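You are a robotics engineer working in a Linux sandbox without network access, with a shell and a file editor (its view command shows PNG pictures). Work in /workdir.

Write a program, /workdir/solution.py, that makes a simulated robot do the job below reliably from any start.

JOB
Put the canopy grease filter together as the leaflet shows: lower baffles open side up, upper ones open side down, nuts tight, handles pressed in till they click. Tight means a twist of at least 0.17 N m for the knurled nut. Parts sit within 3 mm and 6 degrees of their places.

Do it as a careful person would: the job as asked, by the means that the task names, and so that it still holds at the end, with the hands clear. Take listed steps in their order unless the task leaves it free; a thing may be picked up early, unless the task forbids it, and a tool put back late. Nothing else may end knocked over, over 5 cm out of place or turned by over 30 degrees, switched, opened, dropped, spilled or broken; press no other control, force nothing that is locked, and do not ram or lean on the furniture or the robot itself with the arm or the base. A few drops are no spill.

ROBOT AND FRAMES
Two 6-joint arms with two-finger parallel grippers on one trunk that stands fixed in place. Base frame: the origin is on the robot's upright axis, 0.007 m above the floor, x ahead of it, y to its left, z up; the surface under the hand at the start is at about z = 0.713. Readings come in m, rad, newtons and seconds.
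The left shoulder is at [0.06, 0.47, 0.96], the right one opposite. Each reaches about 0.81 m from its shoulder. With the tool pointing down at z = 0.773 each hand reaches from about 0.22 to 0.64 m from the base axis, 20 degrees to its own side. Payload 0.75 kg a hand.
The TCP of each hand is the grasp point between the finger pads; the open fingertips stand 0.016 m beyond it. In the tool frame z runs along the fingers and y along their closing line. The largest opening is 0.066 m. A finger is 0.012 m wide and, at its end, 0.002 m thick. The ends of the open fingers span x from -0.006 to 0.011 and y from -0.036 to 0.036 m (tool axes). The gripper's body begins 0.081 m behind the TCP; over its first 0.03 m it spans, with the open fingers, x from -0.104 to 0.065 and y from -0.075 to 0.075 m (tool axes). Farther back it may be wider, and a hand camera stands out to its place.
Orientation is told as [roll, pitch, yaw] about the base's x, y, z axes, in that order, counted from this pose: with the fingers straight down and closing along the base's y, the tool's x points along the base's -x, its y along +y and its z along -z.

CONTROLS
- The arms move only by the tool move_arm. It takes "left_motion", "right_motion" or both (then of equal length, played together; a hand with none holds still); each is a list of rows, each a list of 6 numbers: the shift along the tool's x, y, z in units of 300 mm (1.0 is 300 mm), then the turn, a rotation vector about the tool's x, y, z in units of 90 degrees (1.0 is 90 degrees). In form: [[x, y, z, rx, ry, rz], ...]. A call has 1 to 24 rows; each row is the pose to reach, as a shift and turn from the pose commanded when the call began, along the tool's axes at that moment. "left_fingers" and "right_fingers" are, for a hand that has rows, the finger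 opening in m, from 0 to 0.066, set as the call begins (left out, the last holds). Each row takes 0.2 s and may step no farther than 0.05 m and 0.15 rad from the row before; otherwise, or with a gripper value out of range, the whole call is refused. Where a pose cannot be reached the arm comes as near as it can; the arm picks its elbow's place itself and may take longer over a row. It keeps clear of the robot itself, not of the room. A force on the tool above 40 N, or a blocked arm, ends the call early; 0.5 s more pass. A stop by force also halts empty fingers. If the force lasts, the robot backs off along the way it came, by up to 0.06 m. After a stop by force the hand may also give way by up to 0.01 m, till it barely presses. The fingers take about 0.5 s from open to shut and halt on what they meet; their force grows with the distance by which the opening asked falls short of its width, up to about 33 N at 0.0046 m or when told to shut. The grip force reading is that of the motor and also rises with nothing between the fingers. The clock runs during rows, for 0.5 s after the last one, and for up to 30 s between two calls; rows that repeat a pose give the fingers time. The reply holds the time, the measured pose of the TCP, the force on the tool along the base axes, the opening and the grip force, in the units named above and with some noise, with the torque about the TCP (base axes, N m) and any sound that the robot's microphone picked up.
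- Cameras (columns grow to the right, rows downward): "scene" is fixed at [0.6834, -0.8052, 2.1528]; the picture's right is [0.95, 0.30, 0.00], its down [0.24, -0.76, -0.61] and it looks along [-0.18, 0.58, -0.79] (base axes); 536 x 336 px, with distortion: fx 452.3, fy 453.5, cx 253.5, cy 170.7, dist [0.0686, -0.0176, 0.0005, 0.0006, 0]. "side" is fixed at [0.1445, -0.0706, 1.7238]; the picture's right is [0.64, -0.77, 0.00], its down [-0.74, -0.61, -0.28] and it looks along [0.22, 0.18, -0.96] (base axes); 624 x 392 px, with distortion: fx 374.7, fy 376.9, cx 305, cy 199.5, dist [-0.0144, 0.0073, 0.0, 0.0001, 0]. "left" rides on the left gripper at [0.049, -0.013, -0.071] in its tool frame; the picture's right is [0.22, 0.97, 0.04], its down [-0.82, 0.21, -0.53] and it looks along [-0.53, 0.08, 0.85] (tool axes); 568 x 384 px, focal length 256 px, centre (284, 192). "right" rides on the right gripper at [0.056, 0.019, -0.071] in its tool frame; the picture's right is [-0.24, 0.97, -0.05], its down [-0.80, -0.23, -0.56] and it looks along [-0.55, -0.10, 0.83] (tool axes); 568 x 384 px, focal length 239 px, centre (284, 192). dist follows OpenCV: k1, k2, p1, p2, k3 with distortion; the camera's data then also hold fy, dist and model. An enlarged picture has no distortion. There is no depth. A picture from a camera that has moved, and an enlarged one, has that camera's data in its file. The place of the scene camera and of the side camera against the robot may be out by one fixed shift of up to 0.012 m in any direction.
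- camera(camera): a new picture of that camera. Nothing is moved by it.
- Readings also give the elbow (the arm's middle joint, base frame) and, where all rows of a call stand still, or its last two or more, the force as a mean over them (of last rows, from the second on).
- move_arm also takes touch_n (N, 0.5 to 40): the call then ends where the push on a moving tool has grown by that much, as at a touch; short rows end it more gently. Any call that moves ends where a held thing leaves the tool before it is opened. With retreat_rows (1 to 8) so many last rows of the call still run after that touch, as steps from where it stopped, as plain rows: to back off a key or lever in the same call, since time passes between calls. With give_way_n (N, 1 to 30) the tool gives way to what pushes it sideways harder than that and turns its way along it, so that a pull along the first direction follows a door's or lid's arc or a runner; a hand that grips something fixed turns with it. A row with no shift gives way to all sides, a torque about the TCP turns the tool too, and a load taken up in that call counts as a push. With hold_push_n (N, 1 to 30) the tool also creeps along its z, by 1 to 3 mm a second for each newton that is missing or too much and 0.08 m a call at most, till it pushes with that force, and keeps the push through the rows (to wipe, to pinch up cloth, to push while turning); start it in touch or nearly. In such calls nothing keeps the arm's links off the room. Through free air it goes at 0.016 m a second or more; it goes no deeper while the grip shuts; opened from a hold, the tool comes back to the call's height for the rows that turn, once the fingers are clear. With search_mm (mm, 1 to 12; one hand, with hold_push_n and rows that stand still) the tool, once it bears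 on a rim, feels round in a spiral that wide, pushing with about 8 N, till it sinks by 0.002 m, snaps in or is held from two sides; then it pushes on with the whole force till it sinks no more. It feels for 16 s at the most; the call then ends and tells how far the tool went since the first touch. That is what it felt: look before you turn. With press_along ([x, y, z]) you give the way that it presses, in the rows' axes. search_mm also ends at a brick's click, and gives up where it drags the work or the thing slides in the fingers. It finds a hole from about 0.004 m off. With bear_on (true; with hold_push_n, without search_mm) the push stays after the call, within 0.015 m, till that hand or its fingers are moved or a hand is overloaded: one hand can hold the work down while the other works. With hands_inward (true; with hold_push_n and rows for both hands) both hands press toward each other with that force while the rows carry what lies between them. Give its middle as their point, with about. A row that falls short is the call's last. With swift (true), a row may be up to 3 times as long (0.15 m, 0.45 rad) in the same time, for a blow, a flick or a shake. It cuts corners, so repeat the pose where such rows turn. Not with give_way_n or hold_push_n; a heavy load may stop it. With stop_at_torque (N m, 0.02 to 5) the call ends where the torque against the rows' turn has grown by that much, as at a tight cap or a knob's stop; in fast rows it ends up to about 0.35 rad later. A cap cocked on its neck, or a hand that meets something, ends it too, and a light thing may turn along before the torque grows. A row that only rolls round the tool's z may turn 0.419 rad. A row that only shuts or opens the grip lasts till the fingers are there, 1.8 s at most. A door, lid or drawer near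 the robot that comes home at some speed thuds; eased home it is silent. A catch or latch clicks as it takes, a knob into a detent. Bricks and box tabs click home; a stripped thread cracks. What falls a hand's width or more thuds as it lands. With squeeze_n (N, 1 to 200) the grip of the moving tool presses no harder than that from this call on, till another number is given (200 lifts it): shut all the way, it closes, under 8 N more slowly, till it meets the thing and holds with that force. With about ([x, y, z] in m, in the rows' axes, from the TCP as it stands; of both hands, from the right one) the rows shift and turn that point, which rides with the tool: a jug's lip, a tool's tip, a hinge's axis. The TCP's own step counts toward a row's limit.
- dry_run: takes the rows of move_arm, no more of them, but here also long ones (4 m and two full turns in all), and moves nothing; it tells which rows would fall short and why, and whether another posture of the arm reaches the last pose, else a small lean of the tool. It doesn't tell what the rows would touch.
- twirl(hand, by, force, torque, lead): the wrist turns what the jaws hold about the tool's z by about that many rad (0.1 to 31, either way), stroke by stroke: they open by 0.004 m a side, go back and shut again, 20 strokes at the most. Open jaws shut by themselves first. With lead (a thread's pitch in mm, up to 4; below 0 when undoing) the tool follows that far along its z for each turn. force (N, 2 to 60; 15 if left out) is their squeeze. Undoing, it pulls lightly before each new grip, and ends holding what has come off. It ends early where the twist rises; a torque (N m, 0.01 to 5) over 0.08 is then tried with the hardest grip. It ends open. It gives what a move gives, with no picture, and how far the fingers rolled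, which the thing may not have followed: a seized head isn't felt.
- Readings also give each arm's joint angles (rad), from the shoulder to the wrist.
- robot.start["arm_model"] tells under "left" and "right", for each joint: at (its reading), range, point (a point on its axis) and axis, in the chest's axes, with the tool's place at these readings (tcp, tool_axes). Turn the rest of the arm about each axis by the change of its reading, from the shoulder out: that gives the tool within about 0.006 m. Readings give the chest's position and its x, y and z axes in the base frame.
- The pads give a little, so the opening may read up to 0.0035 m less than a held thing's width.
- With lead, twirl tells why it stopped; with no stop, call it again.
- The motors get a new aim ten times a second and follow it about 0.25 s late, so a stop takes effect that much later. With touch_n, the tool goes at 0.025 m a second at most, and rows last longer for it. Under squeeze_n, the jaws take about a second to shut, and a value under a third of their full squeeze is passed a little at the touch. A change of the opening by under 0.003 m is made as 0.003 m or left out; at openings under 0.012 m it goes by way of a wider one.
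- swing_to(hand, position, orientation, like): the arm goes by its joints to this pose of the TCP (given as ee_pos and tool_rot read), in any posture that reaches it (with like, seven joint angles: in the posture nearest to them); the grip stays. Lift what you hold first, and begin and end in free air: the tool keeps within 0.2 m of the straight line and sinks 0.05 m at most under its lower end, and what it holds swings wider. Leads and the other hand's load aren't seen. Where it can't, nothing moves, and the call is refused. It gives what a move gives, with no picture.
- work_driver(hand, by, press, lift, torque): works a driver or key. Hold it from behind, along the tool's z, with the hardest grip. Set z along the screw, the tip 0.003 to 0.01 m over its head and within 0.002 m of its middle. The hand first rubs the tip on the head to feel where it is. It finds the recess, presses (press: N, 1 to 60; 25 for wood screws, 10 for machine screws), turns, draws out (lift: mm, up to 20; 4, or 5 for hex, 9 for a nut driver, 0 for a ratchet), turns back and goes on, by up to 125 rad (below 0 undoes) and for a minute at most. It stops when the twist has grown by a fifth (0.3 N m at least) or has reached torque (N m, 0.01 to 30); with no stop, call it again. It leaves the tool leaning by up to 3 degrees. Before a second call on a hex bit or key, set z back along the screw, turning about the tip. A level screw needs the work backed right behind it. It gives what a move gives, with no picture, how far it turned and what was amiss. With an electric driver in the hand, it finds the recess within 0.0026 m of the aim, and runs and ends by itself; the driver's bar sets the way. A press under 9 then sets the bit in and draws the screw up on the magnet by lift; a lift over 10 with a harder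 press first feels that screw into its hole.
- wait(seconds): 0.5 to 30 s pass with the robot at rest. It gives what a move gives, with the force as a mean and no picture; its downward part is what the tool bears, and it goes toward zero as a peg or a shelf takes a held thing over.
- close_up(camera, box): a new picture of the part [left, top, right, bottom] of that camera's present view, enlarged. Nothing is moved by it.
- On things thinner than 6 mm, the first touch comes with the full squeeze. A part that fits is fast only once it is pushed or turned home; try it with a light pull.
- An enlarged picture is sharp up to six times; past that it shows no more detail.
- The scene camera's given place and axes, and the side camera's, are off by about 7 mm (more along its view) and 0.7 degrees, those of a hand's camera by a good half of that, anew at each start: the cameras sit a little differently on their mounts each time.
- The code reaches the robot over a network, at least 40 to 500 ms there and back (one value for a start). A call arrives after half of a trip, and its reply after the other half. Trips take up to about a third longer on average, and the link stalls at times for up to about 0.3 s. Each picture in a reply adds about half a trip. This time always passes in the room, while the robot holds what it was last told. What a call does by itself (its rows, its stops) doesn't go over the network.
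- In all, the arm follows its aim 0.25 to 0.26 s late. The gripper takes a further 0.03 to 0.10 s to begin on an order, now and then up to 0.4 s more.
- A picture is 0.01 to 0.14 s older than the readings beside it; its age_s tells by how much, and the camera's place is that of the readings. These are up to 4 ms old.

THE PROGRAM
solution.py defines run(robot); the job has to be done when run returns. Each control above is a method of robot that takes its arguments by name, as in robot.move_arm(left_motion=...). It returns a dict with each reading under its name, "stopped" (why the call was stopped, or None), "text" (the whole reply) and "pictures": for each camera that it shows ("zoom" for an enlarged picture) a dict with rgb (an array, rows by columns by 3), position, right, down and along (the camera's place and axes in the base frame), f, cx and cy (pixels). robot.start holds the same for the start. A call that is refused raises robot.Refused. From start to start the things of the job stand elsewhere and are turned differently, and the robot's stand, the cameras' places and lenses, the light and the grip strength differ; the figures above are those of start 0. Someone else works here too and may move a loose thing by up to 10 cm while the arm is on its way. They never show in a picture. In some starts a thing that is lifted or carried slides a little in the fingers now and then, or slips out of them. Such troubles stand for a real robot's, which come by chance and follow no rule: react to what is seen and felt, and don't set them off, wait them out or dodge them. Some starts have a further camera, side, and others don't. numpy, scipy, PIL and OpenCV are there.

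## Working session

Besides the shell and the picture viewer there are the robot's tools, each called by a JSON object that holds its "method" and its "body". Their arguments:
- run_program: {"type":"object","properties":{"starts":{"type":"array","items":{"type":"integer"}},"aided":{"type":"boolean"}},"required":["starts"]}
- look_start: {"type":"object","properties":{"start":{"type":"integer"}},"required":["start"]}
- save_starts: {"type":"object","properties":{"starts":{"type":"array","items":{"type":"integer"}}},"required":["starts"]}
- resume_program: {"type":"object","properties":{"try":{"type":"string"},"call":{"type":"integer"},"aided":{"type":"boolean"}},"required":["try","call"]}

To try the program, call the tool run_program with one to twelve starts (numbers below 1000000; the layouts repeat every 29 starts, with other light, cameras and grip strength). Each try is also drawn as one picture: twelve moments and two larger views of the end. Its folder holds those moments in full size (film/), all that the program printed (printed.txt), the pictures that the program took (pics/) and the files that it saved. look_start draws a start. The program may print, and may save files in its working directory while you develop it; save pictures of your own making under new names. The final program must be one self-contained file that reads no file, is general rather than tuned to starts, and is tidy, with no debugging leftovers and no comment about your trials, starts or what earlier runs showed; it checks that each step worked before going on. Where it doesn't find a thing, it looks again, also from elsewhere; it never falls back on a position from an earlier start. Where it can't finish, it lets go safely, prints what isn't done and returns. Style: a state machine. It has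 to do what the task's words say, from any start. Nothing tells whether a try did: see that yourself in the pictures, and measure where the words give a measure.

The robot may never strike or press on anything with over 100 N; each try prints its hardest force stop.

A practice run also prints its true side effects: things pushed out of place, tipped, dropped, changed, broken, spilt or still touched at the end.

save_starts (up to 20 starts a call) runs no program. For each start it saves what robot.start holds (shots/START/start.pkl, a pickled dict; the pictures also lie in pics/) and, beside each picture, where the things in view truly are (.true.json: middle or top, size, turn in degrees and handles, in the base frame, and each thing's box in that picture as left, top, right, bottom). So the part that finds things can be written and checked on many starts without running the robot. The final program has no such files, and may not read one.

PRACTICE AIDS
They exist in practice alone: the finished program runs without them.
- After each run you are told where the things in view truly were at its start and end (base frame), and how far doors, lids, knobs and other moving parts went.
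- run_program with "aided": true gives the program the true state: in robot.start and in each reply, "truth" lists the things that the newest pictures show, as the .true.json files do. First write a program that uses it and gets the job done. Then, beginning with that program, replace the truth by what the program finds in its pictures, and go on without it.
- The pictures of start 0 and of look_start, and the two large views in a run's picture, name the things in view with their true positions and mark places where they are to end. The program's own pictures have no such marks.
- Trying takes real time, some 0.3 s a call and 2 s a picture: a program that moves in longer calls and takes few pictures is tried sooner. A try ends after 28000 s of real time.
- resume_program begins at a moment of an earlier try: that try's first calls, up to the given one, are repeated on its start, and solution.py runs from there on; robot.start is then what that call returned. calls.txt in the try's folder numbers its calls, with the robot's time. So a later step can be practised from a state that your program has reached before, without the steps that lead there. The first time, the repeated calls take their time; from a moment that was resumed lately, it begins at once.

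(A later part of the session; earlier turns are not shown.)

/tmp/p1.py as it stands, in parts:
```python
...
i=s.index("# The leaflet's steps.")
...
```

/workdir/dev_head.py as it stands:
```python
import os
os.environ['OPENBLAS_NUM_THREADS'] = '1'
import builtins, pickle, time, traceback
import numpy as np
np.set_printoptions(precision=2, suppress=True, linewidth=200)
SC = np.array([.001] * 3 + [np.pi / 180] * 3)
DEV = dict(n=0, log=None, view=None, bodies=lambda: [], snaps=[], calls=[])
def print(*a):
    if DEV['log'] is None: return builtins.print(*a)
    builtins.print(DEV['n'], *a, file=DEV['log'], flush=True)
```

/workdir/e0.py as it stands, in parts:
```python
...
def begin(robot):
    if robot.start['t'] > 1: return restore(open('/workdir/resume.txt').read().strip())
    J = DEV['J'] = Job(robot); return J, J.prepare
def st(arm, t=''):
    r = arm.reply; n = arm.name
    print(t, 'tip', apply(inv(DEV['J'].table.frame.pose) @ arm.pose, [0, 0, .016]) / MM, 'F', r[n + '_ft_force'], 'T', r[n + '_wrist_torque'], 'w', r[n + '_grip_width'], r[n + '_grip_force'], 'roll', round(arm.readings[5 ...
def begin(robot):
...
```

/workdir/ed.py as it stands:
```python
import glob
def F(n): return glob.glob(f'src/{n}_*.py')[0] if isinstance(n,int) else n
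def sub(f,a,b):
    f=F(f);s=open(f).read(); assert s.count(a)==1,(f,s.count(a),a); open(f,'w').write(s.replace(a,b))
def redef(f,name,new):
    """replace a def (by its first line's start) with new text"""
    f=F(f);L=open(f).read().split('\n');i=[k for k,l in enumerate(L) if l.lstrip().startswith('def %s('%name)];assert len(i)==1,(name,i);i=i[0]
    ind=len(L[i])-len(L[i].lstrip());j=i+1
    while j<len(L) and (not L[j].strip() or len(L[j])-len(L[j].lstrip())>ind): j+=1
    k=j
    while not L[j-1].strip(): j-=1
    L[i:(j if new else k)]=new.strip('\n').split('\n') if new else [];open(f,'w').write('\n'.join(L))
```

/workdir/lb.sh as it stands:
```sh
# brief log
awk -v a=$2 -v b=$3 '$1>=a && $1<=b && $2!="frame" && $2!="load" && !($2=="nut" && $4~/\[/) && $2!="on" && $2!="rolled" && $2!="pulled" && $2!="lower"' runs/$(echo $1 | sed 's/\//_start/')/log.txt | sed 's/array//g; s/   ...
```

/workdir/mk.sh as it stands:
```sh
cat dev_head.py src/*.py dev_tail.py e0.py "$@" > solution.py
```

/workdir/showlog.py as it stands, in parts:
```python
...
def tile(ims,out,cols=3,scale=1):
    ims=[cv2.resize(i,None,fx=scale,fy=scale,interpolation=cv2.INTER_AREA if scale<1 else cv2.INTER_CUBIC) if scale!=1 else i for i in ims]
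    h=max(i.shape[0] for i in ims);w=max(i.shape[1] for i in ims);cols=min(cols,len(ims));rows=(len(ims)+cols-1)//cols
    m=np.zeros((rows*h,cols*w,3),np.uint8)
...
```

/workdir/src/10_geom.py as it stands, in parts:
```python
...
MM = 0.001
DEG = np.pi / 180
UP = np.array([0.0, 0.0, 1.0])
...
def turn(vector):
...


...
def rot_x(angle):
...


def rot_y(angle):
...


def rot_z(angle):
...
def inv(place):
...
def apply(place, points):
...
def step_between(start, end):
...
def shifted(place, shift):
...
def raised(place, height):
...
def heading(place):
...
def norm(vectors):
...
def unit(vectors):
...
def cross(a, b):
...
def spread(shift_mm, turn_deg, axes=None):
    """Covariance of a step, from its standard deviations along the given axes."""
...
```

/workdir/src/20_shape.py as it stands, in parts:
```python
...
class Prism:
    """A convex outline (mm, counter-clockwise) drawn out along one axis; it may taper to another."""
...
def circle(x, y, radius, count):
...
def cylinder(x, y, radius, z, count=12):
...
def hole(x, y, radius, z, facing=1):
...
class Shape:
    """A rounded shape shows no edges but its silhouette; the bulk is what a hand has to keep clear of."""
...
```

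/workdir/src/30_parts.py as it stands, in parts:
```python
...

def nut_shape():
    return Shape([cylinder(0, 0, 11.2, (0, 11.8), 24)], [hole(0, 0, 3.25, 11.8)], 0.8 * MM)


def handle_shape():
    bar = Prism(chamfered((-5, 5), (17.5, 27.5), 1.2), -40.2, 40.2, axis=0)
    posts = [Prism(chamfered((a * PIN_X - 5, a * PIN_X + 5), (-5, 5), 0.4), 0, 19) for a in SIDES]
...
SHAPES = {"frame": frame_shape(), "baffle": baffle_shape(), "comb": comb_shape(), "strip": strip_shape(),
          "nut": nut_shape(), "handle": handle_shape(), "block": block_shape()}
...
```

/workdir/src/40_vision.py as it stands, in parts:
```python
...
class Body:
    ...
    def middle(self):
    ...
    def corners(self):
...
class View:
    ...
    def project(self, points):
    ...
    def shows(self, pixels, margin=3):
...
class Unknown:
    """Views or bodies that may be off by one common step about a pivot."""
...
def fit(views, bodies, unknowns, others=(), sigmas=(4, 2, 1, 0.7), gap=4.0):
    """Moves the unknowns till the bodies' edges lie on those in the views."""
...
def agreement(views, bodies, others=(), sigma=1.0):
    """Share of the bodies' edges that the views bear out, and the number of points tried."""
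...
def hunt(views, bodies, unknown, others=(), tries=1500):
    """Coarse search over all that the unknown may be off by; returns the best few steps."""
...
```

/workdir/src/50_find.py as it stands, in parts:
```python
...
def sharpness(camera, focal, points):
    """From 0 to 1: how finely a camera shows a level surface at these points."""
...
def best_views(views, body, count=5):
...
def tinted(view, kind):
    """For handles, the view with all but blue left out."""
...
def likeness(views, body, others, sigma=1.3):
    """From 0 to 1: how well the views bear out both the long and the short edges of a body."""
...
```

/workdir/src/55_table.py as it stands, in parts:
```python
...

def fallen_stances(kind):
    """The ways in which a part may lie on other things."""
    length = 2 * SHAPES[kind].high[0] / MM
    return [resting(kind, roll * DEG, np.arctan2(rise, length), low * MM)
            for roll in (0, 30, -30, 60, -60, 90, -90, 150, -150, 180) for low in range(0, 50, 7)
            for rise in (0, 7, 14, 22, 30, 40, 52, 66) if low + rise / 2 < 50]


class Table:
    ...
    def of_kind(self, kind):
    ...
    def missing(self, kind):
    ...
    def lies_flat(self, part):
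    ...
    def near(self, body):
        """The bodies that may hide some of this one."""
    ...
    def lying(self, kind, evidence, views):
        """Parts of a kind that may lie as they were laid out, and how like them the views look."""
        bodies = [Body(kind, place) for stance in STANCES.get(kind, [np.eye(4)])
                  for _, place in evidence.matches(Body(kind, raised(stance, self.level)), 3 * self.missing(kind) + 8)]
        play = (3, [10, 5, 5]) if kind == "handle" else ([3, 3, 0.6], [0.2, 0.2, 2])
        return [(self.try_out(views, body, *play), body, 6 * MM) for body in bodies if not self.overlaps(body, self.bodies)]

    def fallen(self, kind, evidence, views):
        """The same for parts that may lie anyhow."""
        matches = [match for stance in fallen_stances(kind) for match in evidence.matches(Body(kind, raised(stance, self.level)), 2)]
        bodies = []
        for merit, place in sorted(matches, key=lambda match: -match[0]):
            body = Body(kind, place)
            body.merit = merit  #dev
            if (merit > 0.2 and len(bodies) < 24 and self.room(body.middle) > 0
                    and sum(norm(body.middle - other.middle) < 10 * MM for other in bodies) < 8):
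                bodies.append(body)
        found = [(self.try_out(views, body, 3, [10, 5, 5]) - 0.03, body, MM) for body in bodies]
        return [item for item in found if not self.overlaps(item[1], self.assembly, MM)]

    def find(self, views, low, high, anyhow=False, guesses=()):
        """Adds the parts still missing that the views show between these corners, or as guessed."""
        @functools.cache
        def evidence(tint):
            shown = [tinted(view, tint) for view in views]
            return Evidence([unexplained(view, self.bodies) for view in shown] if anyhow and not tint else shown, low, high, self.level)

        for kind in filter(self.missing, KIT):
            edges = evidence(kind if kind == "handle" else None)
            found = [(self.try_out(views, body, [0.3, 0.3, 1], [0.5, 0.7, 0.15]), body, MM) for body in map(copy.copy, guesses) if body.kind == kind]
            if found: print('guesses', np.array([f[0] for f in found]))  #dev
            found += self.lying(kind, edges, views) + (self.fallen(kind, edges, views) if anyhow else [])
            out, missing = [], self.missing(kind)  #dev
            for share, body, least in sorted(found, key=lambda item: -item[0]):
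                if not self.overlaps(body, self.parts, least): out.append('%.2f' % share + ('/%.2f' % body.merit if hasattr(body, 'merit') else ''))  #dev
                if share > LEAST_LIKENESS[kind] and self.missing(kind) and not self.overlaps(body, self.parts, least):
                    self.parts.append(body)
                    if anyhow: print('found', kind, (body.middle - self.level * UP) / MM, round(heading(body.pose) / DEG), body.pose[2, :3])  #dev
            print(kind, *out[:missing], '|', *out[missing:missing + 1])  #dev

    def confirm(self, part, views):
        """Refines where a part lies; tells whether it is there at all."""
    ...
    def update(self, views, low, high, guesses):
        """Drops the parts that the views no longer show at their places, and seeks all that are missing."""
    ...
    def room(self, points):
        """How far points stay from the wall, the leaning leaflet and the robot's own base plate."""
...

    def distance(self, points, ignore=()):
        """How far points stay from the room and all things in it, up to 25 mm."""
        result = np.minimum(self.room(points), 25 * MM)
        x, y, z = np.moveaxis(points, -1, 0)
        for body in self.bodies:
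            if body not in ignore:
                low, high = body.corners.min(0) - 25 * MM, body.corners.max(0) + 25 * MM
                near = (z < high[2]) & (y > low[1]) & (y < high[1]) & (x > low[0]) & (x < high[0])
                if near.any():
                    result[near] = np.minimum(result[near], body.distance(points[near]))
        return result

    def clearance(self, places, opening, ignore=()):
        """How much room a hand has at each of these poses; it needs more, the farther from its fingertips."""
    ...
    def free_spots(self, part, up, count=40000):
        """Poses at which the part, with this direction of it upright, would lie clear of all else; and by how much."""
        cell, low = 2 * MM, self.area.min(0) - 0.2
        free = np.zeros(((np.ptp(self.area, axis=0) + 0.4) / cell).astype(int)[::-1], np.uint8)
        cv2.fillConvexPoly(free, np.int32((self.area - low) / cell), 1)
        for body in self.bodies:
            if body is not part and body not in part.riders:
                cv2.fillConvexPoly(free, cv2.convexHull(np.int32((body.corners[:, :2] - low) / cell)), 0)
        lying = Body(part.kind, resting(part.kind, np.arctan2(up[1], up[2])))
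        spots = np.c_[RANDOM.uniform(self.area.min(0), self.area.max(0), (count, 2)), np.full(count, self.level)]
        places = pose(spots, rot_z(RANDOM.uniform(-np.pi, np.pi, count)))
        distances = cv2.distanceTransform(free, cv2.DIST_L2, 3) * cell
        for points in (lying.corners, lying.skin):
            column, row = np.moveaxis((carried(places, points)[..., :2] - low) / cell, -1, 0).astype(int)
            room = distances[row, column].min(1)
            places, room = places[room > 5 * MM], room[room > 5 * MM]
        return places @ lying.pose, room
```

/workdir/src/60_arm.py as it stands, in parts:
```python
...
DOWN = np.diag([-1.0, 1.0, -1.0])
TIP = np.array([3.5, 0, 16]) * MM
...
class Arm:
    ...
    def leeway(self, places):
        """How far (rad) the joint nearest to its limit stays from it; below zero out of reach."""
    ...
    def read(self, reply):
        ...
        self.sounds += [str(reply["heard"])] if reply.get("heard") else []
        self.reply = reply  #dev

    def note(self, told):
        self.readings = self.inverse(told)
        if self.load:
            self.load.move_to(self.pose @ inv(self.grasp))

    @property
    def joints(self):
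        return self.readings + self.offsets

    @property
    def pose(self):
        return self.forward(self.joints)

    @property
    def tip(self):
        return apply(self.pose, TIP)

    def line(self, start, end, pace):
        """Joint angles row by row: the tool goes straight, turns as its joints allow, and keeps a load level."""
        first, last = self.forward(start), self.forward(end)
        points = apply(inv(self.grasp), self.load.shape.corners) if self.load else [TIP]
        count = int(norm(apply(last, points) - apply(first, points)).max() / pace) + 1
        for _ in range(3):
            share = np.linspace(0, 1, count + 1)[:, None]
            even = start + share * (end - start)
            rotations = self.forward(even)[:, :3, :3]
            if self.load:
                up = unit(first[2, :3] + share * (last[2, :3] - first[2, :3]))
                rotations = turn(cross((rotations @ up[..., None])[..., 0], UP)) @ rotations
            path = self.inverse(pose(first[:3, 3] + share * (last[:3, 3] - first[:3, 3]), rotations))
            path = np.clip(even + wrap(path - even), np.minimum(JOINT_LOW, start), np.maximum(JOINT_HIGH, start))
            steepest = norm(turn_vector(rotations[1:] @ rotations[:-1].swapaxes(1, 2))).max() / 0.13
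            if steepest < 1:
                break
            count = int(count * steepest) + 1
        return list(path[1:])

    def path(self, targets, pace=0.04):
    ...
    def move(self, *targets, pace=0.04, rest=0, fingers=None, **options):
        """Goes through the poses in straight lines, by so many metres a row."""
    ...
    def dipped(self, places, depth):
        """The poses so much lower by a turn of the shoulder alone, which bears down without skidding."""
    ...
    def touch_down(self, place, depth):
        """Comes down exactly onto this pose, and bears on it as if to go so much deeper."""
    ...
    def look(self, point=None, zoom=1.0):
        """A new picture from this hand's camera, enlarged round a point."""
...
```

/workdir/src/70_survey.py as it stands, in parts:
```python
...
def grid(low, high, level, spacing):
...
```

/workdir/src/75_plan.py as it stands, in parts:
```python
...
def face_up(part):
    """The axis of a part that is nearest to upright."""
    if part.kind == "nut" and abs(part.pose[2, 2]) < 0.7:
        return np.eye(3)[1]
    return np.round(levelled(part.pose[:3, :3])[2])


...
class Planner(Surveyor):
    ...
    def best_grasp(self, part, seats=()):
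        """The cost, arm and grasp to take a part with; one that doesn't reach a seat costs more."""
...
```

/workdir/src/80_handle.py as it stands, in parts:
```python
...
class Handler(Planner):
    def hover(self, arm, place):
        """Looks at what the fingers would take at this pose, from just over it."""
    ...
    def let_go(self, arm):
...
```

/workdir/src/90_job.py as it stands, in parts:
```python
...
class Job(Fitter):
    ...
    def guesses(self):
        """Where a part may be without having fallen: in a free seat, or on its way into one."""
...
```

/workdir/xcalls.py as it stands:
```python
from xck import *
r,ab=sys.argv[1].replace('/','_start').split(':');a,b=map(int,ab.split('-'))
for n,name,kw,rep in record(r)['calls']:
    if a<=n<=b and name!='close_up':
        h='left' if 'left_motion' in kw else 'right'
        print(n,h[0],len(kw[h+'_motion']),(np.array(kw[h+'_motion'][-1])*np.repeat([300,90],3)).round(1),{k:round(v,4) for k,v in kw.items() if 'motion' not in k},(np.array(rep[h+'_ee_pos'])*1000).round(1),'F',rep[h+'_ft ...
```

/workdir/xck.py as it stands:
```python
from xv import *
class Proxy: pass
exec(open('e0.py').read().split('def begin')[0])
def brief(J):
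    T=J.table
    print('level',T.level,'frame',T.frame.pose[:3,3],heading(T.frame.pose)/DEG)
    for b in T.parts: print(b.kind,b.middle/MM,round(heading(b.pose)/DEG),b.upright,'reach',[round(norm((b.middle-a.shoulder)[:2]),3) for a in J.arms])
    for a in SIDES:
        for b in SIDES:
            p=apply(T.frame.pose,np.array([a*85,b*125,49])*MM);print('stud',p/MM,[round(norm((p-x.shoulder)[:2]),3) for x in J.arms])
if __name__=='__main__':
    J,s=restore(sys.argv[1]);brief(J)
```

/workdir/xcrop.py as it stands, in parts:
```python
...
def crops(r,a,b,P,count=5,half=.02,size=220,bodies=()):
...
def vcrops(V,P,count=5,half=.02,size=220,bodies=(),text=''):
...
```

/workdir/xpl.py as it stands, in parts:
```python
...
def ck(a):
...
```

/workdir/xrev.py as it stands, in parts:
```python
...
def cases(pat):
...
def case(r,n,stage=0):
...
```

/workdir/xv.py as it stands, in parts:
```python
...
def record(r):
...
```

View /workdir/tmp/a.png

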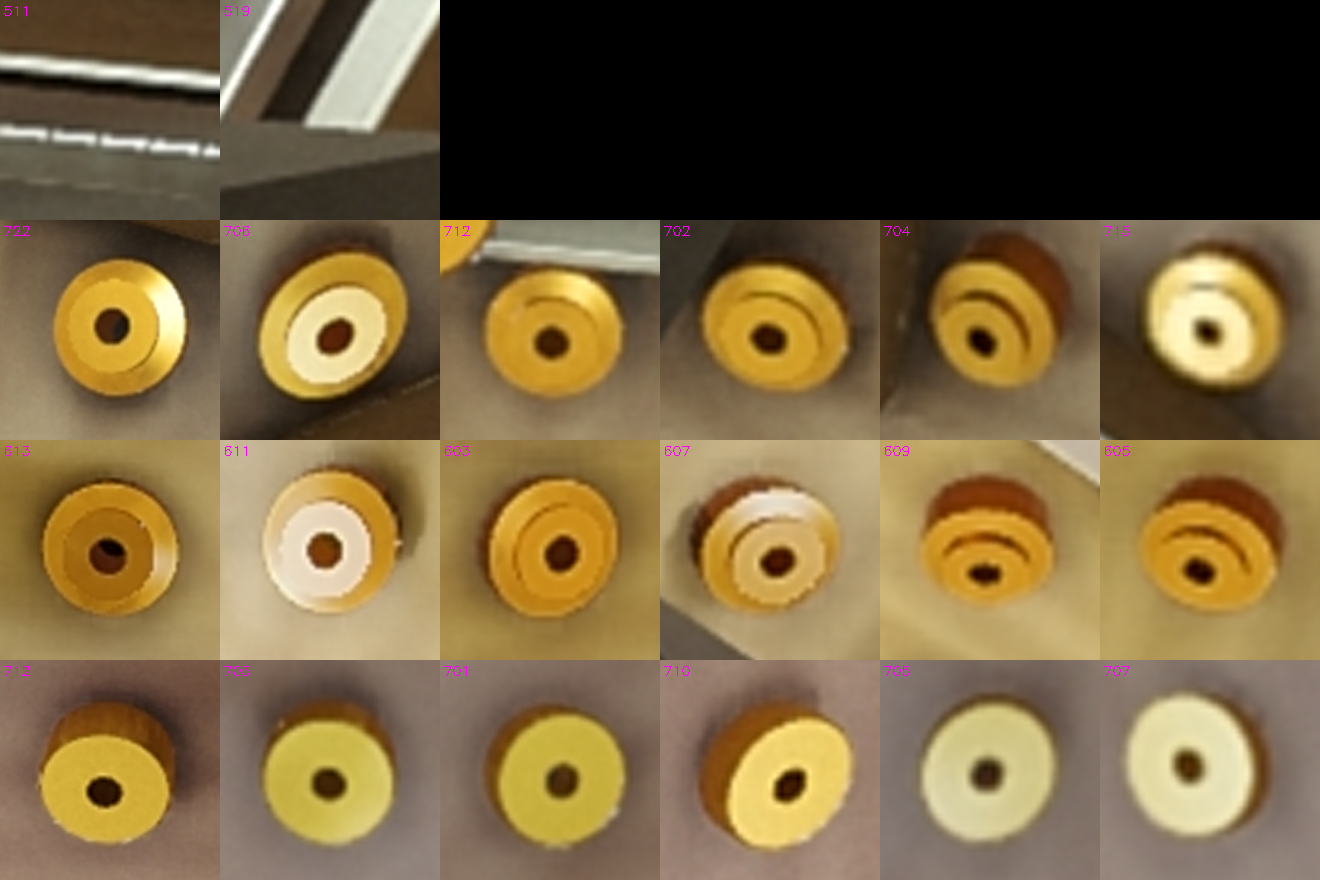

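```bash
cd /workdir && cat > /tmp/a.py <<'E'
import sys;sys.path.insert(0,'.')
from xcrop import *
J,_=ck('028/15:1099');ims=[]
for b in J.table.fitted:
    if b.kind=='nut': ims+=crops('028_start15',985,1099,b.middle,3)
J,_=ck('028/13:908')
ims+=crops('028_start13',737,1143,np.array([.3615,.0405,.011])+J.table.level*UP,6,.025)
tile(ims,'tmp/a.png',6,1)
E
python /tmp/a.py; sh lb.sh 028/15 700 990 110 | grep "fetch\|tight\|seen"; python t36.py >/tmp/o; cat /tmp/o; python /tmp/a.py
```

```text
713 == fetch nuts 0.0 left [0.57 0.31] [-3.5 0. 2.8] [ 0. 0. -1.]
732 seen [0.05 0.15 4.4 ]
802 tight [ 0.07 0.05 0.09 0.09 -0.06 0.14 0.12 0.22 0.26 0.37 0.3 ] 0.05 0.0224
804 == fetch nuts 0.6 left [0.6 0.25] [-3.5 0. 2.8] [ 0. 0. -1.]
822 seen [-0.45 -0.28 5.8 ]
891 tight [-0.04 0.06 0.14 0.18 0.23 0.23 0.25 0.34 0.33] 0.05 0.0224
893 == fetch nuts 7.66 left [0.55 0.07] [-1.64 2.85 4. ] [-0.17 0.3 -0.94]
909 == fetch nuts 0.0 left [0.54 0.21] [-3.03 -1.75 2.8 ] [ 0. 0. -1.]
927 == fetch nuts 0.0 left [0.53 0.2 ] [-3.03 -1.75 2.8 ] [ 0. 0. -1.]
948 seen [0.3 0.07 6.24]
[0.36 0.04 0.01]
```

View /workdir/tmp/a.png

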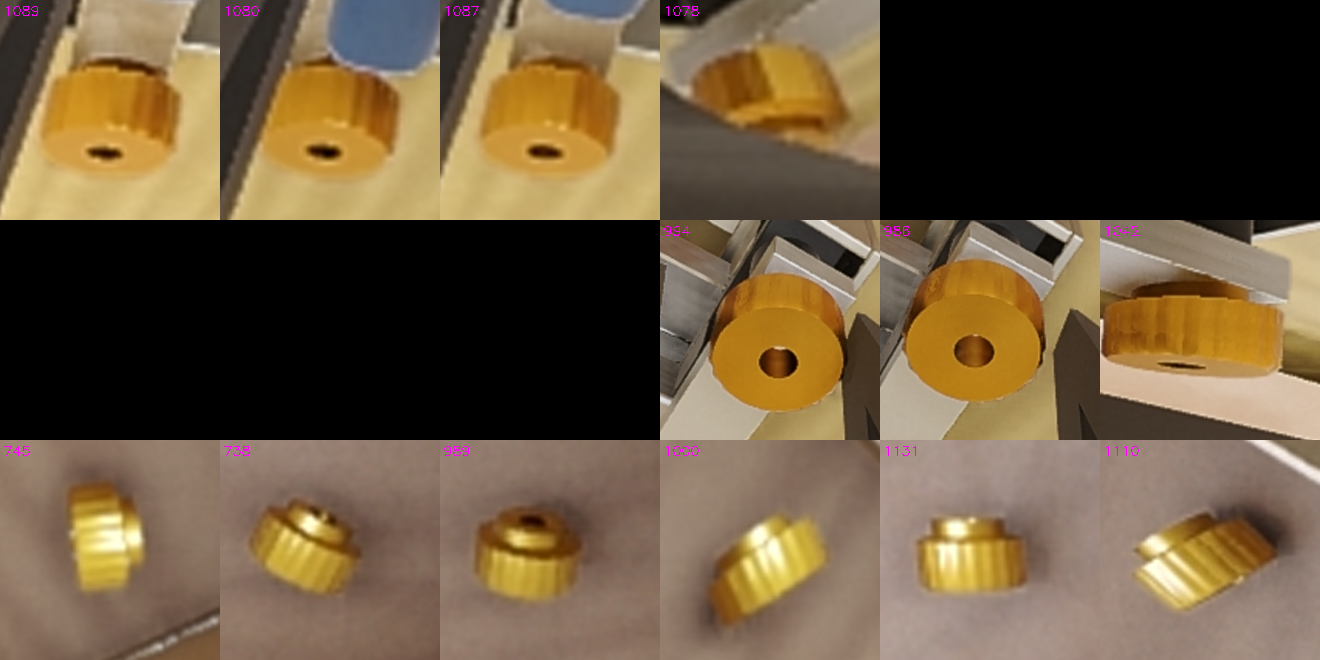

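```bash
cd /workdir && cat > e9.py <<'E'
def main(robot):
    J, state = begin(robot); T = J.table; arm = J.left
    parts = T.of_kind('baffle'); builtins.print([(p.middle / MM, heading(p.pose) / DEG) for p in parts])
    part = max(parts, key=lambda p: p.middle[1])
    way = part.pose[:3, 1] * np.sign(part.pose[1, 1])
    for depth, shift in ((5, 20), (9, 20), (3, -15)):
        top = np.r_[part.middle[:2], part.corners[:, 2].max()]
        places = pose(top, rot_z(np.arange(8) * np.pi / 4 + heading(part.pose)) @ DOWN) @ pose(-TIP)
        place = places[arm.leeway(places).argmax()]
        v = J.hover(arm, place); T.confirm(part, [v]); before = part.pose
        arm.move(raised(place, 10 * MM), pace=0.012, rest=1, fingers=0)
        arm.touch_down(place, depth * MM); st(arm); a = arm.tip
        arm.move(arm.dipped(shifted(place, way * shift * MM), depth * MM), pace=0.004, rest=1); st(arm)
        builtins.print('tip moved', (arm.tip - a) / MM, (a - top) / MM, arm.push)
        part.pose = shifted(part.pose, (arm.tip - a) * [1, 1, 0])
        J.let_go(arm)
        v = J.hover(arm, place); builtins.print(T.confirm(part, [v]), step_between(before, part.pose) / SC)
E
sh mk.sh e9.py; ls runs/028_start11/ck | grep 371; echo /workdir/runs/028_start11/ck/371.pkl > resume.txt
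```

```text
371.pkl
```

{"method": "resume_program", "body": {"try": "028_start11", "call": 371}}

```text
start 11: the program ran to its end; ended at 817 s after 36 calls; force stops 0; side effects: none; picture: runs/029_start11/film.png
truly, at the start (base frame, m): 
truly, at the end (base frame, m): filter frame middle [0.397, 0.153, 0.736], turned -93.0 degrees; baffle middle [0.395, 0.105, 0.721], turned -93.0 degrees; baffle middle [0.4, 0.201, 0.721], turned 87.0 degrees; baffle middle [0.398, 0.153, 0.721], turned -93.0 degrees; baffle middle [0.392, 0.057, 0.721], turned 87.0 degrees; baffle middle [0.402, 0.249, 0.721], turned 88.0 degrees; baffle middle [0.396, 0.128, 0.74], turned 88.0 degrees; baffle middle [0.393, 0.399, 0.717], turned 81.0 degrees; baffle middle [0.372, 0.467, 0.717], turned 82.0 degrees; baffle middle [0.392, 0.08, 0.74], turned 87.0 degrees; spacer comb middle [0.482, 0.149, 0.738], turned 87.0 degrees; clamp bar middle [0.552, 0.424, 0.714], turned -91.0 degrees; spacer comb middle [0.312, 0.156, 0.738], turned -93.0 degrees; clamp bar middle [0.61, 0.402, 0.714], turned -94.0 degrees; filter handle middle [0.563, 0.343, 0.741], turned -90.0 degrees; filter handle middle [0.528, 0.343, 0.741], turned -90.0 degrees
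[(array([371.93, 436.02, 719.06]), np.float64(171.82003624470363)), (array([397.38, 398.31, 718.28]), np.float64(-9.400841927445553))]
tip moved [ 2.2  15.5  -0.19] [-0.43  0.18 -0.89] 16.4
True [ 3.22 22.13 -0.63 -0.11 -0.05 -1.73]
tip moved [ 3.37 13.63 -0.18] [ 1.05 -0.17 -0.12] 21.8
True [ 1.66 20.89 -0.2  -0.07  0.07 -0.67]
tip moved [  0.05 -13.26   0.3 ] [ 2.03 -0.48  0.73] 0.5
True [ -0.16 -13.42   0.16  -0.24   0.07   2.41]
calls 36 real 36 cpu 1
```

```bash
cd /workdir && python xcalls.py 028/11:405-412; cat > /tmp/a.py <<'E'
import sys;sys.path.insert(0,'.')
from xpl import *
J,n=ck('028/11:403');a=J.left;h=min(J.table.of_kind('handle'),key=lambda b:b.middle[0])
c,arm,g=J.best_grasp(h);print(n,c,apply(h.pose@g,TIP)/MM,J.table.level,J.table.clearance(h.pose@g,.022,[h]))
for n,name,kw,rep in record('028_start11')['calls']:
    if 405<=n<=412 and name!='close_up':
        a.read(rep);print(n,a.readings.round(3).tolist(),a.tip/MM)
E
python /tmp/a.py
```

```text
405 l 7 [ -3.1  21.4  44.8   1.7  -2.8 -36.6] {'left_fingers': 0.066} [408.6 335.2 763.9] F [-1.1, 1.0, 2.9] w 66.0
407 l 3 [-13.3   1.9  18.9   0.6   2.8  -0.4] {'left_fingers': 0.022} [408.4 335.5 742.8] F [2.0, -0.2, 2.5] w 22.2
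408 l 2 [-0.   0.8 -1.6  0.2  0.  -0. ] {} [406.4 335.7 742. ] F [3.6, -0.3, 1.1] w 22.2
409 l 4 [-6.1 -3.  12.1  0.2  0.1  0.1] {} [406.  336.6 730.3] F [-5.1, 0.8, 8.7] w 21.9
410 l 2 [ 0.4  1.2  1.7 -0.5 -0.4  0.2] {} [406.7 336.4 730.4] F [-8.2, 1.7, 13.1] w 21.6
411 l 1 [0. 0. 0. 0. 0. 0.] {'left_fingers': 0.0} [407.5 336.  730.8] F [1.1, -0.4, 2.1] w 10.8
412 l 2 [0. 0. 0. 0. 0. 0.] {'left_fingers': 0.0208} [407.2 336.5 730.6] F [-0.9, -1.2, -0.1] w 21.0
403 0.0 [413.99 327.64 717.57] 0.7121954938243265 0.015760000000000003
405 [-0.123, 0.472, 2.145, -0.923, 0.609, -1.029] [416.46 326.88 752.67]
407 [-0.099, 0.546, 2.154, -1.097, 0.594, -0.827] [416.49 327.35 731.68]
408 [-0.098, 0.546, 2.159, -1.1, 0.594, -0.825] [414.46 327.54 730.85]
409 [-0.094, 0.583, 2.159, -1.161, 0.581, -0.754] [414.08 328.64 719.04]
410 [-0.094, 0.585, 2.153, -1.149, 0.585, -0.758] [414.71 328.39 719.15]
411 [-0.094, 0.585, 2.151, -1.151, 0.586, -0.76] [415.55 327.98 719.58]
412 [-0.094, 0.584, 2.151, -1.146, 0.584, -0.766] [415.23 328.5  719.35]
```

```bash
cd /workdir && cat > /tmp/p.py <<'E'
import sys;sys.path.insert(0,'.')
from ed import *
redef(30,'nut_shape','''
def nut_shape():
    shoulder = Prism(circle(0, 0, 7.5, 24), 2.4, 3.4, smooth=True, taper=circle(0, 0, 11.2, 24))
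    return Shape([cylinder(0, 0, 11.2, (3.4, 11.8), 24), shoulder, cylinder(0, 0, 7.5, (0, 2.4), 24)],
                 [hole(0, 0, 3.1, 11.8), hole(0, 0, 3.1, 0, -1)], 0.8 * MM)
''')
redef(10,'levelled','''
def righting(up):
    """The least turn that brings this direction upright."""
    axis = cross(up, UP) + [1e-9, 0, 0]
    return turn(unit(axis) * np.arctan2(norm(axis), up[..., 2])[..., None])


def levelled(rotation):
    """The nearest rotation that has one of its axes upright."""
    axis = np.abs(rotation[2]).argmax()
    return righting(rotation[:, axis] * np.sign(rotation[2, axis])) @ rotation
''')
sub(60,"turn(cross((rotations @ up[..., None])[..., 0], UP)) @ rotations","righting((rotations @ up[..., None])[..., 0]) @ rotations")
redef(40,'resting','''
def resting(kind, rotation, height=0.0):
    """The pose of a part that lies so turned over the origin, with its lowest point at this height."""
    body = Body(kind, pose(rotation=rotation))
    return shifted(body.pose, -np.r_[body.middle[:2], body.bottom - height])
''')
sub(40,'''    @property
    def upright(self):''','''    @property
    def bottom(self):
        return apply(self.pose, self.shape.start)[:, 2].min()

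    @property
    def upright(self):''')
open(F(50),'a').write('''

def yellowness(views, points):
    """By how much the views show each of these points yellower than the table."""
    total, cover = np.zeros((2, len(points)))
    for view in views:
        tint = cv2.GaussianBlur(view.tone[..., 0] - view.tone[..., 2], (0, 0), 1.5)
        tint = cv2.GaussianBlur(np.clip(tint - np.quantile(tint[::4, ::4], 0.8) - 0.05, 0, 0.35), (0, 0), 5)
        pixels = view.project(points)
        shown = view.shows(pixels)
        column, row = pixels[shown].astype(int).T
        weight = sharpness(view.pose, view.focal, points[shown])
        total[shown] += weight * tint[row, column]
        cover[shown] += weight
    return total / (cover + 0.5)
''')
redef(55,'fallen_stances','''
def fallen_stances(kind):
    """The ways in which a part may lie on other things."""
    length = 2 * SHAPES[kind].high[0] / MM
    rolls = (0, 30, -30, 60, -60, 90, -90, 150, -150, 180)[:6 if kind in ("strip", "block") else None]
    return [resting(kind, rot_y(np.arctan2(rise, length)) @ rot_x(roll * DEG), low * MM) for roll in rolls
            for low in range(0, 50, 7) for rise in (0, 7, 14, 22, 30, 40, 52, 66) if low + rise / 2 < 50]
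''')
sub(55,'''    def find(self, views''','''    def yellow_spots(self, views, low, high):
        """The places, on the table or on things, where a nut may lie by its colour."""
        points = np.concatenate([grid(low, high, self.level + height * MM, 3 * MM) for height in range(8, 60, 8)])
        points = points[(self.room(points) > 7 * MM) & (np.minimum(points[:, 2] - self.level, self.distance(points - 8 * MM * UP, room=False)) < 9 * MM)]
        merits = yellowness(views, points)
        spots = [body.middle for body in self.bodies if body.kind == "nut"]
        for _ in range(2 * self.missing("nut") + 1):
            for spot in spots:
                merits[norm((points - spot) * [1, 1, 0.6]) < 17 * MM] = 0
            if merits.max(initial=0) > 0.03:
                spots = [points[merits.argmax()]]
                DEV['merit'] = merits.max()  #dev
                yield spots[0]

    def nuts(self, views, low, high):
        """Nuts in all the ways in which they may lie at yellow spots, and how like them the views look."""
        found = []
        for spot in self.yellow_spots(views, low, high):
            alone = self.distance(spot[None], room=False)[0] > 14 * MM
            for tilt in (0, 180, 90) if alone else (0, 180, 90, 30, 60, 120, 150):
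                for yaw in range(0, 360, 30 if tilt % 180 else 360):
                    body = Body("nut", pose([*spot[:2], self.level]) @ resting("nut", rot_z(yaw * DEG) @ rot_x(tilt * DEG)))
                    lying = spot[2] < self.level + 10 * MM and tilt % 90 == 0
                    if not lying:
                        body.pose = shifted(body.pose, spot - body.middle)
                    body.merit = DEV['merit']  #dev
                    doubt = spread([3, 3, 1], [0.3, 0.3, 12]) if lying else spread(3, 10)
                    found.append((self.try_out(views, body, doubt) - 0.05 * (not lying), body, MM))
        return found

    def find(self, views''')
redef(55,'try_out','''
    def try_out(self, views, body, doubt):
        """Fits a body that may lie about there; tells how like it the best views look."""
        best, others = best_views(views, body), self.near(body)
        if not best:
            return 0
        fit([tinted(view, body.kind) for view in best], [body], [Unknown(body, doubt, body.middle)], others,
            (3, 2, 1.2) if doubt[0, 0] > MM ** 2 else (2, 1.2), 6.0)
        return likeness(best, body, others)
''')
sub(55,"self.try_out(views, body, *play), body","self.try_out(views, body, spread(*play, body.pose[:3, :3])), body")
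sub(55,"self.try_out(views, body, 3, [10, 5, 5])","self.try_out(views, body, spread(3, [10, 5, 5], body.pose[:3, :3]))")
sub(55,"self.try_out(views, body, [0.3, 0.3, 1], [0.5, 0.7, 0.15])","self.try_out(views, body, spread([0.3, 0.3, 1], [0.5, 0.7, 0.15], body.pose[:3, :3]))")
sub(55,'''            edges = evidence(kind if kind == "handle" else None)
''','')
sub(55,'''            found += self.lying(kind, edges, views) + (self.fallen(kind, edges, views) if anyhow else [])
''','''            if kind == "nut":
                found += self.nuts(views, low, high)
            else:
                edges = evidence(kind if kind == "handle" else None)
                found += self.lying(kind, edges, views) + (self.fallen(kind, edges, views) if anyhow else [])
            DEV['found'] = found  #dev
''')
sub(55,"def distance(self, points, ignore=()):","def distance(self, points, ignore=(), room=True):")
sub(55,"result = np.minimum(self.room(points), 25 * MM)","result = np.minimum(self.room(points) + (not room), 25 * MM)")
sub(55,"resting(part.kind, np.arctan2(up[1], up[2]))","resting(part.kind, righting(up))")
sub(55,"for points in (lying.corners, lying.skin):","for points in (lying.corners, np.r_[lying.skin, lying.core]):")
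E
python /tmp/p.py; cat > xnut.py <<'E'
from xrev import *
from xcrop import vcrops
C=[('028_start%d'%s,n) for s,ns in ((1,[306]),(6,[506,577,698,849,969]),(13,[695,734]),(15,[597]),(3,[627])) for n in ns]
if len(sys.argv)>1: C=[(a.split(':')[0].replace('/','_start'),int(a.split(':')[1])) for a in sys.argv[1:]]
ims=[];DEV['log']=open('/dev/null','w')
for r,n in C:
    n=min(k for _,k in cases(r) if k>=n)
    J,vs,lo,hi=case(r,n);T=J.table
    for p in T.of_kind('nut'):
        if not T.lies_flat(p): T.parts.remove(p)
    old=list(T.parts);t=time.time();T.update(vs,lo,hi,J.guesses())
    f=sorted(DEV['found'],key=lambda i:-i[0]);best={}
    for s,b,_ in f: best.setdefault((round(getattr(b,'merit',0),2),round(np.arccos(b.pose[2,2])/DEG/45)*45),round(s,2))
    builtins.print(r[9:],n,'%.0fs'%(time.time()-t),[((b.middle-T.level*UP)/MM).round().tolist() for b in T.parts if b not in old],' '.join('%.2f/%d:%.2f'%(*k,v) for k,v in list(best.items())[:6]))
    b=f[0][1];ims+=vcrops(vs,b.middle,3,size=150,bodies=[b],text=r[9:])
tile(ims,'tmp/a.png',9,1)
E
python xnut.py
```

```text
1 308 1s [[365.0, -48.0, 11.0]] 0.27/90:0.68 0.27/0:0.63 0.27/180:0.61 0.06/90:0.36 0.05/90:0.31 0.06/0:0.29
6 509 2s [] 0.27/90:0.61 0.11/90:0.56 0.27/0:0.50 0.27/180:0.49 0.13/90:0.45 0.11/135:0.42
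6 580 2s [[573.0, 264.0, 6.0], [549.0, 289.0, 5.0]] 0.27/0:0.89 0.25/0:0.87 0.19/45:0.80 0.19/0:0.79 0.19/135:0.69 0.27/180:0.66
6 700 3s [[535.0, 213.0, 32.0]] 0.22/45:0.74 0.22/135:0.71 0.22/90:0.70 0.22/0:0.58 0.21/45:0.58 0.24/0:0.53
6 851 2s [[259.0, 111.0, 5.0]] 0.20/0:0.80 0.20/180:0.57 0.07/135:0.46 0.20/90:0.46 0.07/90:0.45 0.07/45:0.41
6 971 5s [[568.0, 301.0, 4.0]] 0.25/0:0.85 0.25/180:0.66 0.13/135:0.64 0.13/45:0.61 0.14/90:0.61 0.13/180:0.60
13 698 2s [[367.0, -5.0, 7.0]] 0.22/0:0.87 0.22/180:0.63 0.18/45:0.55 0.18/90:0.51 0.17/45:0.50 0.17/90:0.49
13 736 4s [[360.0, 36.0, 11.0]] 0.22/90:0.77 0.18/90:0.71 0.18/135:0.69 0.22/180:0.63 0.18/45:0.63 0.22/0:0.58
15 601 2s [] 0.24/180:0.56 0.24/0:0.54 0.24/90:0.53 0.20/90:0.41 0.22/90:0.40 0.20/45:0.39
3 633 2s [[383.0, 393.0, 6.0]] 0.13/0:0.86 0.13/180:0.66 0.13/135:0.63 0.13/90:0.53 0.13/45:0.49 0.08/90:0.30
```

View /workdir/tmp/a.png

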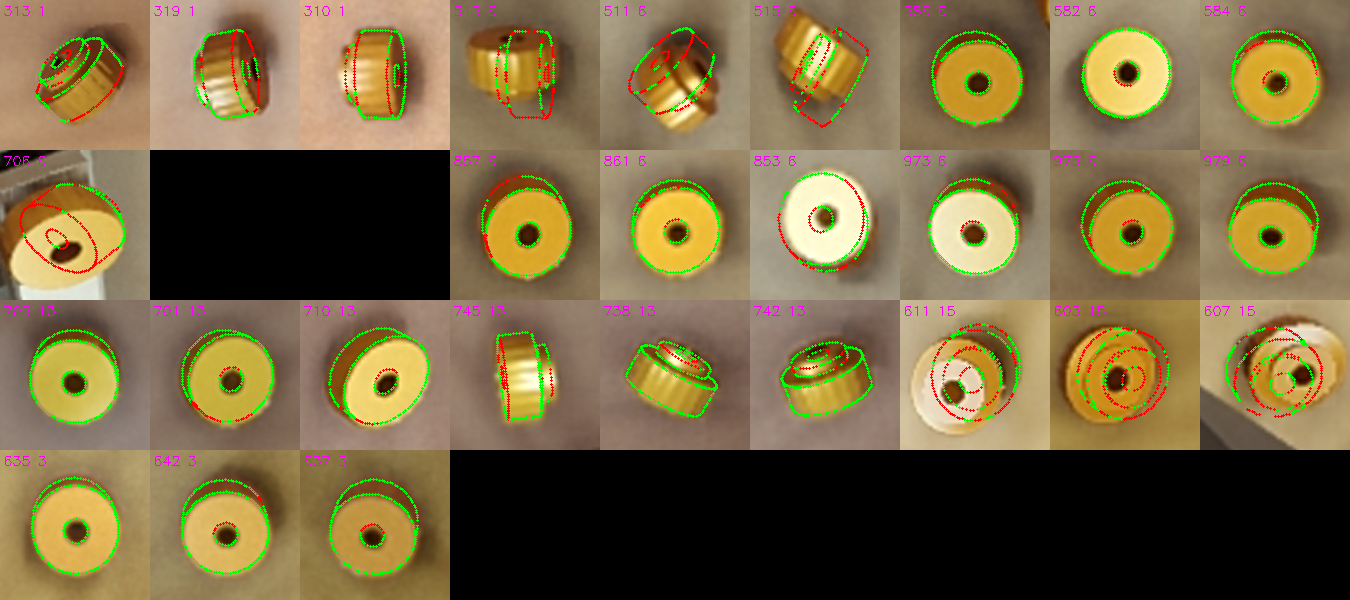

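```bash
cd /workdir && cat > /tmp/p.py <<'E'
import sys;sys.path.insert(0,'.')
from ed import *
redef(50,'yellowness','''
def yellowness(views, points, known):
    """By how much the views show each of these points yellower than the table, but for the known nuts."""
    total, cover = np.zeros((2, len(points)))
    for view in views:
        tint = cv2.GaussianBlur(view.tone[..., 0] - view.tone[..., 2], (0, 0), 1.5)
        tint = np.clip(tint - np.quantile(tint[::4, ::4], 0.8) - 0.05, 0, 0.35)
        for nut in known:
            if apply(inv(view.pose), nut.middle)[2] > 0.03:
                cv2.fillConvexPoly(tint, cv2.convexHull(np.int32(view.project(nut.corners))), 0)
        tint = cv2.GaussianBlur(cv2.morphologyEx(tint, cv2.MORPH_CLOSE, np.ones((15, 15))), (0, 0), 5)
        pixels = view.project(points)
        shown = view.shows(pixels)
        column, row = pixels[shown].astype(int).T
        weight = sharpness(view.pose, view.focal, points[shown])
        total[shown] += weight * tint[row, column]
        cover[shown] += weight
    return total / (cover + 1)
''')
redef(55,'yellow_spots','''
    def yellow_spots(self, views, low, high):
        """The places, on the table or on things, where a nut may lie by its colour."""
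        points = np.concatenate([grid(low, high, self.level + height * MM, 3 * MM) for height in range(9, 60, 8)])
        support = np.minimum(points[:, 2] - self.level, self.distance(points - 8 * MM * UP, room=False))
        points = points[(self.room(points) > 7 * MM) & (support < 10 * MM)]
        merits = yellowness(views, points, [body for body in self.bodies if body.kind == "nut"])
        for _ in range(2 * self.missing("nut") + 1):
            if merits.max(initial=0) > 0.02:
                spot = points[merits.argmax()]
                DEV['merit'] = merits.max()  #dev
                near = norm((points - spot) * [1, 1, 0.6]) < 17 * MM
                yield np.average(points, 0, merits ** 2 * near * (points[:, 2] == spot[2]))
                merits[near] = 0
''')
redef(55,'nuts','''
    def nuts(self, views, low, high):
        """Nuts in all the ways in which they may lie at yellow spots, and how like them the views look."""
        found = []
        for spot in self.yellow_spots(views, low, high):
            lying = spot[2] < self.level + 20 * MM
            leaning = self.distance(spot[None], room=False)[0] < 14 * MM
            for tilt in range(0, 181, 30):
                for rotation in rot_z(np.arange(0, 360, 30 if tilt % 180 else 360) * DEG) @ rot_x(tilt * DEG):
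                    body = Body("nut", pose([*spot[:2], self.level]) @ resting("nut", rotation))
                    aloft = Body("nut", shifted(body.pose, spot - body.middle))
                    body.merit = aloft.merit = DEV['merit']  #dev
                    if lying and tilt % 90 == 0:
                        found.append((self.try_out(views, body, spread([3, 3, 1], [0.3, 0.3, 12]), 300), body, MM))
                    if leaning:
                        found.append((self.try_out(views, aloft, spread(3, 10)) - 0.05, aloft, MM))
        return found
''')
redef(55,'try_out','''
    def try_out(self, views, body, doubt, tries=0):
        """Fits a body that may lie about there; tells how like it the best views look."""
        best, others = best_views(views, body), self.near(body)
        if len(best) < min(len(views), 2):
            return 0
        shown, unknown = [tinted(view, body.kind) for view in best], Unknown(body, doubt, body.middle)
        if tries:
            unknown.move(hunt(shown, [body], unknown, others, tries)[0])
        fit(shown, [body], [unknown], others, (3, 2, 1.2) if doubt[0, 0] > MM ** 2 else (2, 1.2), 6.0)
        return likeness(best, body, others)
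''')
E
python /tmp/p.py; python xnut.py
```

```text
1 308 2s [[366.0, -49.0, 10.0]] 0.06/90:0.68 0.25/90:0.67 0.25/0:0.62 0.25/180:0.60 0.06/0:0.60 0.06/180:0.54
6 509 3s [[563.0, 282.0, 9.0]] 0.26/90:0.72 0.09/90:0.60 0.08/90:0.60 0.26/180:0.59 0.08/135:0.58 0.26/0:0.57
6 580 3s [[573.0, 264.0, 6.0], [549.0, 289.0, 5.0]] 0.23/0:0.89 0.16/0:0.89 0.07/0:0.88 0.21/0:0.87 0.05/0:0.87 0.05/180:0.68
6 700 4s [[520.0, 267.0, 5.0]] 0.24/0:0.64 0.24/180:0.60 0.24/90:0.60 0.19/45:0.59 0.17/135:0.55 0.17/90:0.55
6 851 3s [[259.0, 111.0, 5.0]] 0.17/0:0.80 0.06/90:0.60 0.06/135:0.60 0.17/180:0.58 0.17/90:0.50 0.06/45:0.46
6 971 4s [[568.0, 301.0, 4.0]] 0.25/0:0.85 0.09/0:0.84 0.09/180:0.65 0.25/180:0.65 0.07/135:0.60 0.07/45:0.55
13 698 3s [[367.0, -5.0, 7.0]] 0.21/0:0.87 0.21/180:0.63 0.16/45:0.55 0.14/90:0.49 0.16/0:0.49 0.16/90:0.49
13 736 5s [[360.0, 36.0, 11.0]] 0.22/90:0.77 0.22/180:0.64 0.22/0:0.59 0.07/90:0.51 0.07/45:0.48 0.06/90:0.47
15 601 3s [[539.0, 231.0, 5.0]] 0.12/180:0.76 0.25/180:0.76 0.25/0:0.73 0.12/0:0.61 0.12/90:0.57 0.25/90:0.55
3 633 2s [[383.0, 393.0, 6.0]] 0.13/0:0.86 0.13/180:0.66 0.13/90:0.44 0.00/0:0.25 0.05/90:0.16 0.04/90:0.14
```

View /workdir/tmp/a.png

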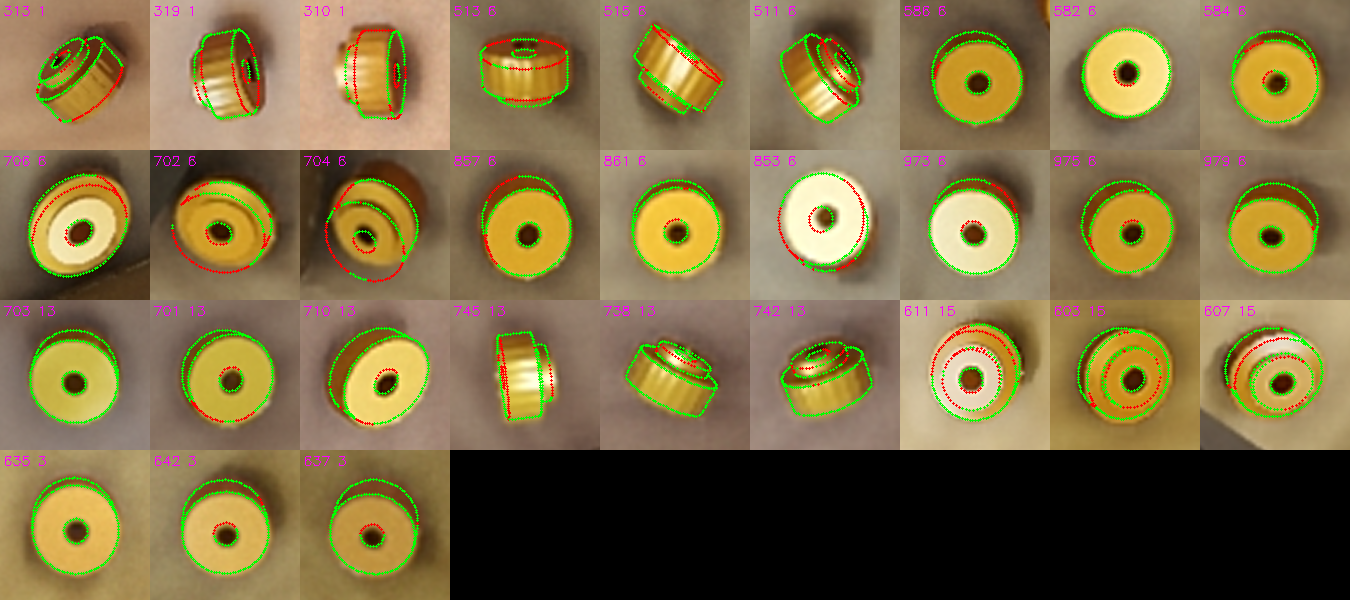

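```bash
cd /workdir && cat > /tmp/a.py <<'E'
import sys;sys.path.insert(0,'.')
from xrev import *
from xcrop import vcrops
DEV['log']=open('/dev/null','w');S=[]
for s,n,t in ((1,308,90),(6,509,90),(13,736,90),(6,700,180),(15,601,180),(6,851,0),(13,698,0),(3,633,0)):
    r='028_start%d'%s;J,vs,lo,hi=case(r,n);T=J.table
    for p in T.of_kind('nut'):
        if not T.lies_flat(p): T.parts.remove(p)
    T.update(vs,lo,hi,J.guesses());f=sorted(DEV['found'],key=lambda i:-i[0])
    H={}
    for sh,b,_ in f:
        if norm(b.middle-f[0][1].middle)<.008: H.setdefault(round(np.arccos(b.pose[2,2])/DEG/45)*45,b.pose)
    S.append((best_views(vs,f[0][1]),H,t))
def shape(rc,hc,hs,rh,H,R):
    sh = Prism(circle(0, 0, rc, 24), hc, hs, smooth=True, taper=circle(0, 0, R, 24))
    return Shape([cylinder(0, 0, R, (hs, H), 24), sh, cylinder(0, 0, rc, (0, hc), 24)],[hole(0, 0, rh, H), hole(0, 0, rh, 0, -1)], 0.8 * MM)
def sc(sh,vs,P,sg=1.0):
    o=[]
    for v in vs:
        b=Body('nut',P,sh);fit([v],[b],[Unknown(b,spread(1,[1,1,2]),b.middle)],(),(2,1.2,.8),3.);o.append(agreement([v],[b],(),sg))
    o=np.array(o);return np.average(o[:,0],weights=o[:,1])
p=np.array([7.5,2.4,3.4,3.1,11.8,11.2]);F=lambda p:np.mean([sc(shape(*p),vs,H[t],.8) for vs,H,t in S]);best=F(p)
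for d in (.5,.5,.25,.25,.12):
    for k in range(6):
        for s in (d,-d):
            q=p.copy();q[k]+=s
            if q[2]-q[1]>.1:
                v=F(q)
                if v>best: best,p=v,q;break
    builtins.print(p,round(best,3))
for vs,H,t in S: builtins.print(t,[{k:round(sc(shape(*p),vs,H[k],sg),2) for k in (0,90,180) if k in H} for sg in (1.3,.7)])
E
python /tmp/a.py 2>&1 | sed 's/np.float64//g'
```

```text
[ 8.   2.4  2.9  2.6 12.3 11.7] 0.739
[ 7.5  2.4  3.4  2.6 12.8 11.7] 0.752
[ 7.75  2.65  3.65  2.35 13.05 11.45] 0.768
[ 7.75  2.65  3.65  2.35 13.3  11.45] 0.769
[ 7.87  2.77  3.53  2.35 13.3  11.45] 0.772
90 [{0: (0.62), 90: (0.84), 180: (0.62)}, {0: (0.44), 90: (0.71), 180: (0.4)}]
90 [{0: (0.6), 90: (0.86), 180: (0.59)}, {0: (0.43), 90: (0.72), 180: (0.39)}]
90 [{0: (0.64), 90: (0.86), 180: (0.64)}, {0: (0.5), 90: (0.72), 180: (0.47)}]
180 [{0: (0.69), 90: (0.62), 180: (0.75)}, {0: (0.51), 90: (0.44), 180: (0.56)}]
180 [{0: (0.8), 90: (0.64), 180: (0.84)}, {0: (0.61), 90: (0.44), 180: (0.68)}]
0 [{0: (0.91), 90: (0.46), 180: (0.61)}, {0: (0.81), 90: (0.33), 180: (0.52)}]
0 [{0: (0.93), 90: (0.52), 180: (0.64)}, {0: (0.86), 90: (0.34), 180: (0.57)}]
0 [{0: (0.92), 90: (0.49), 180: (0.64)}, {0: (0.86), 90: (0.35), 180: (0.58)}]
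```

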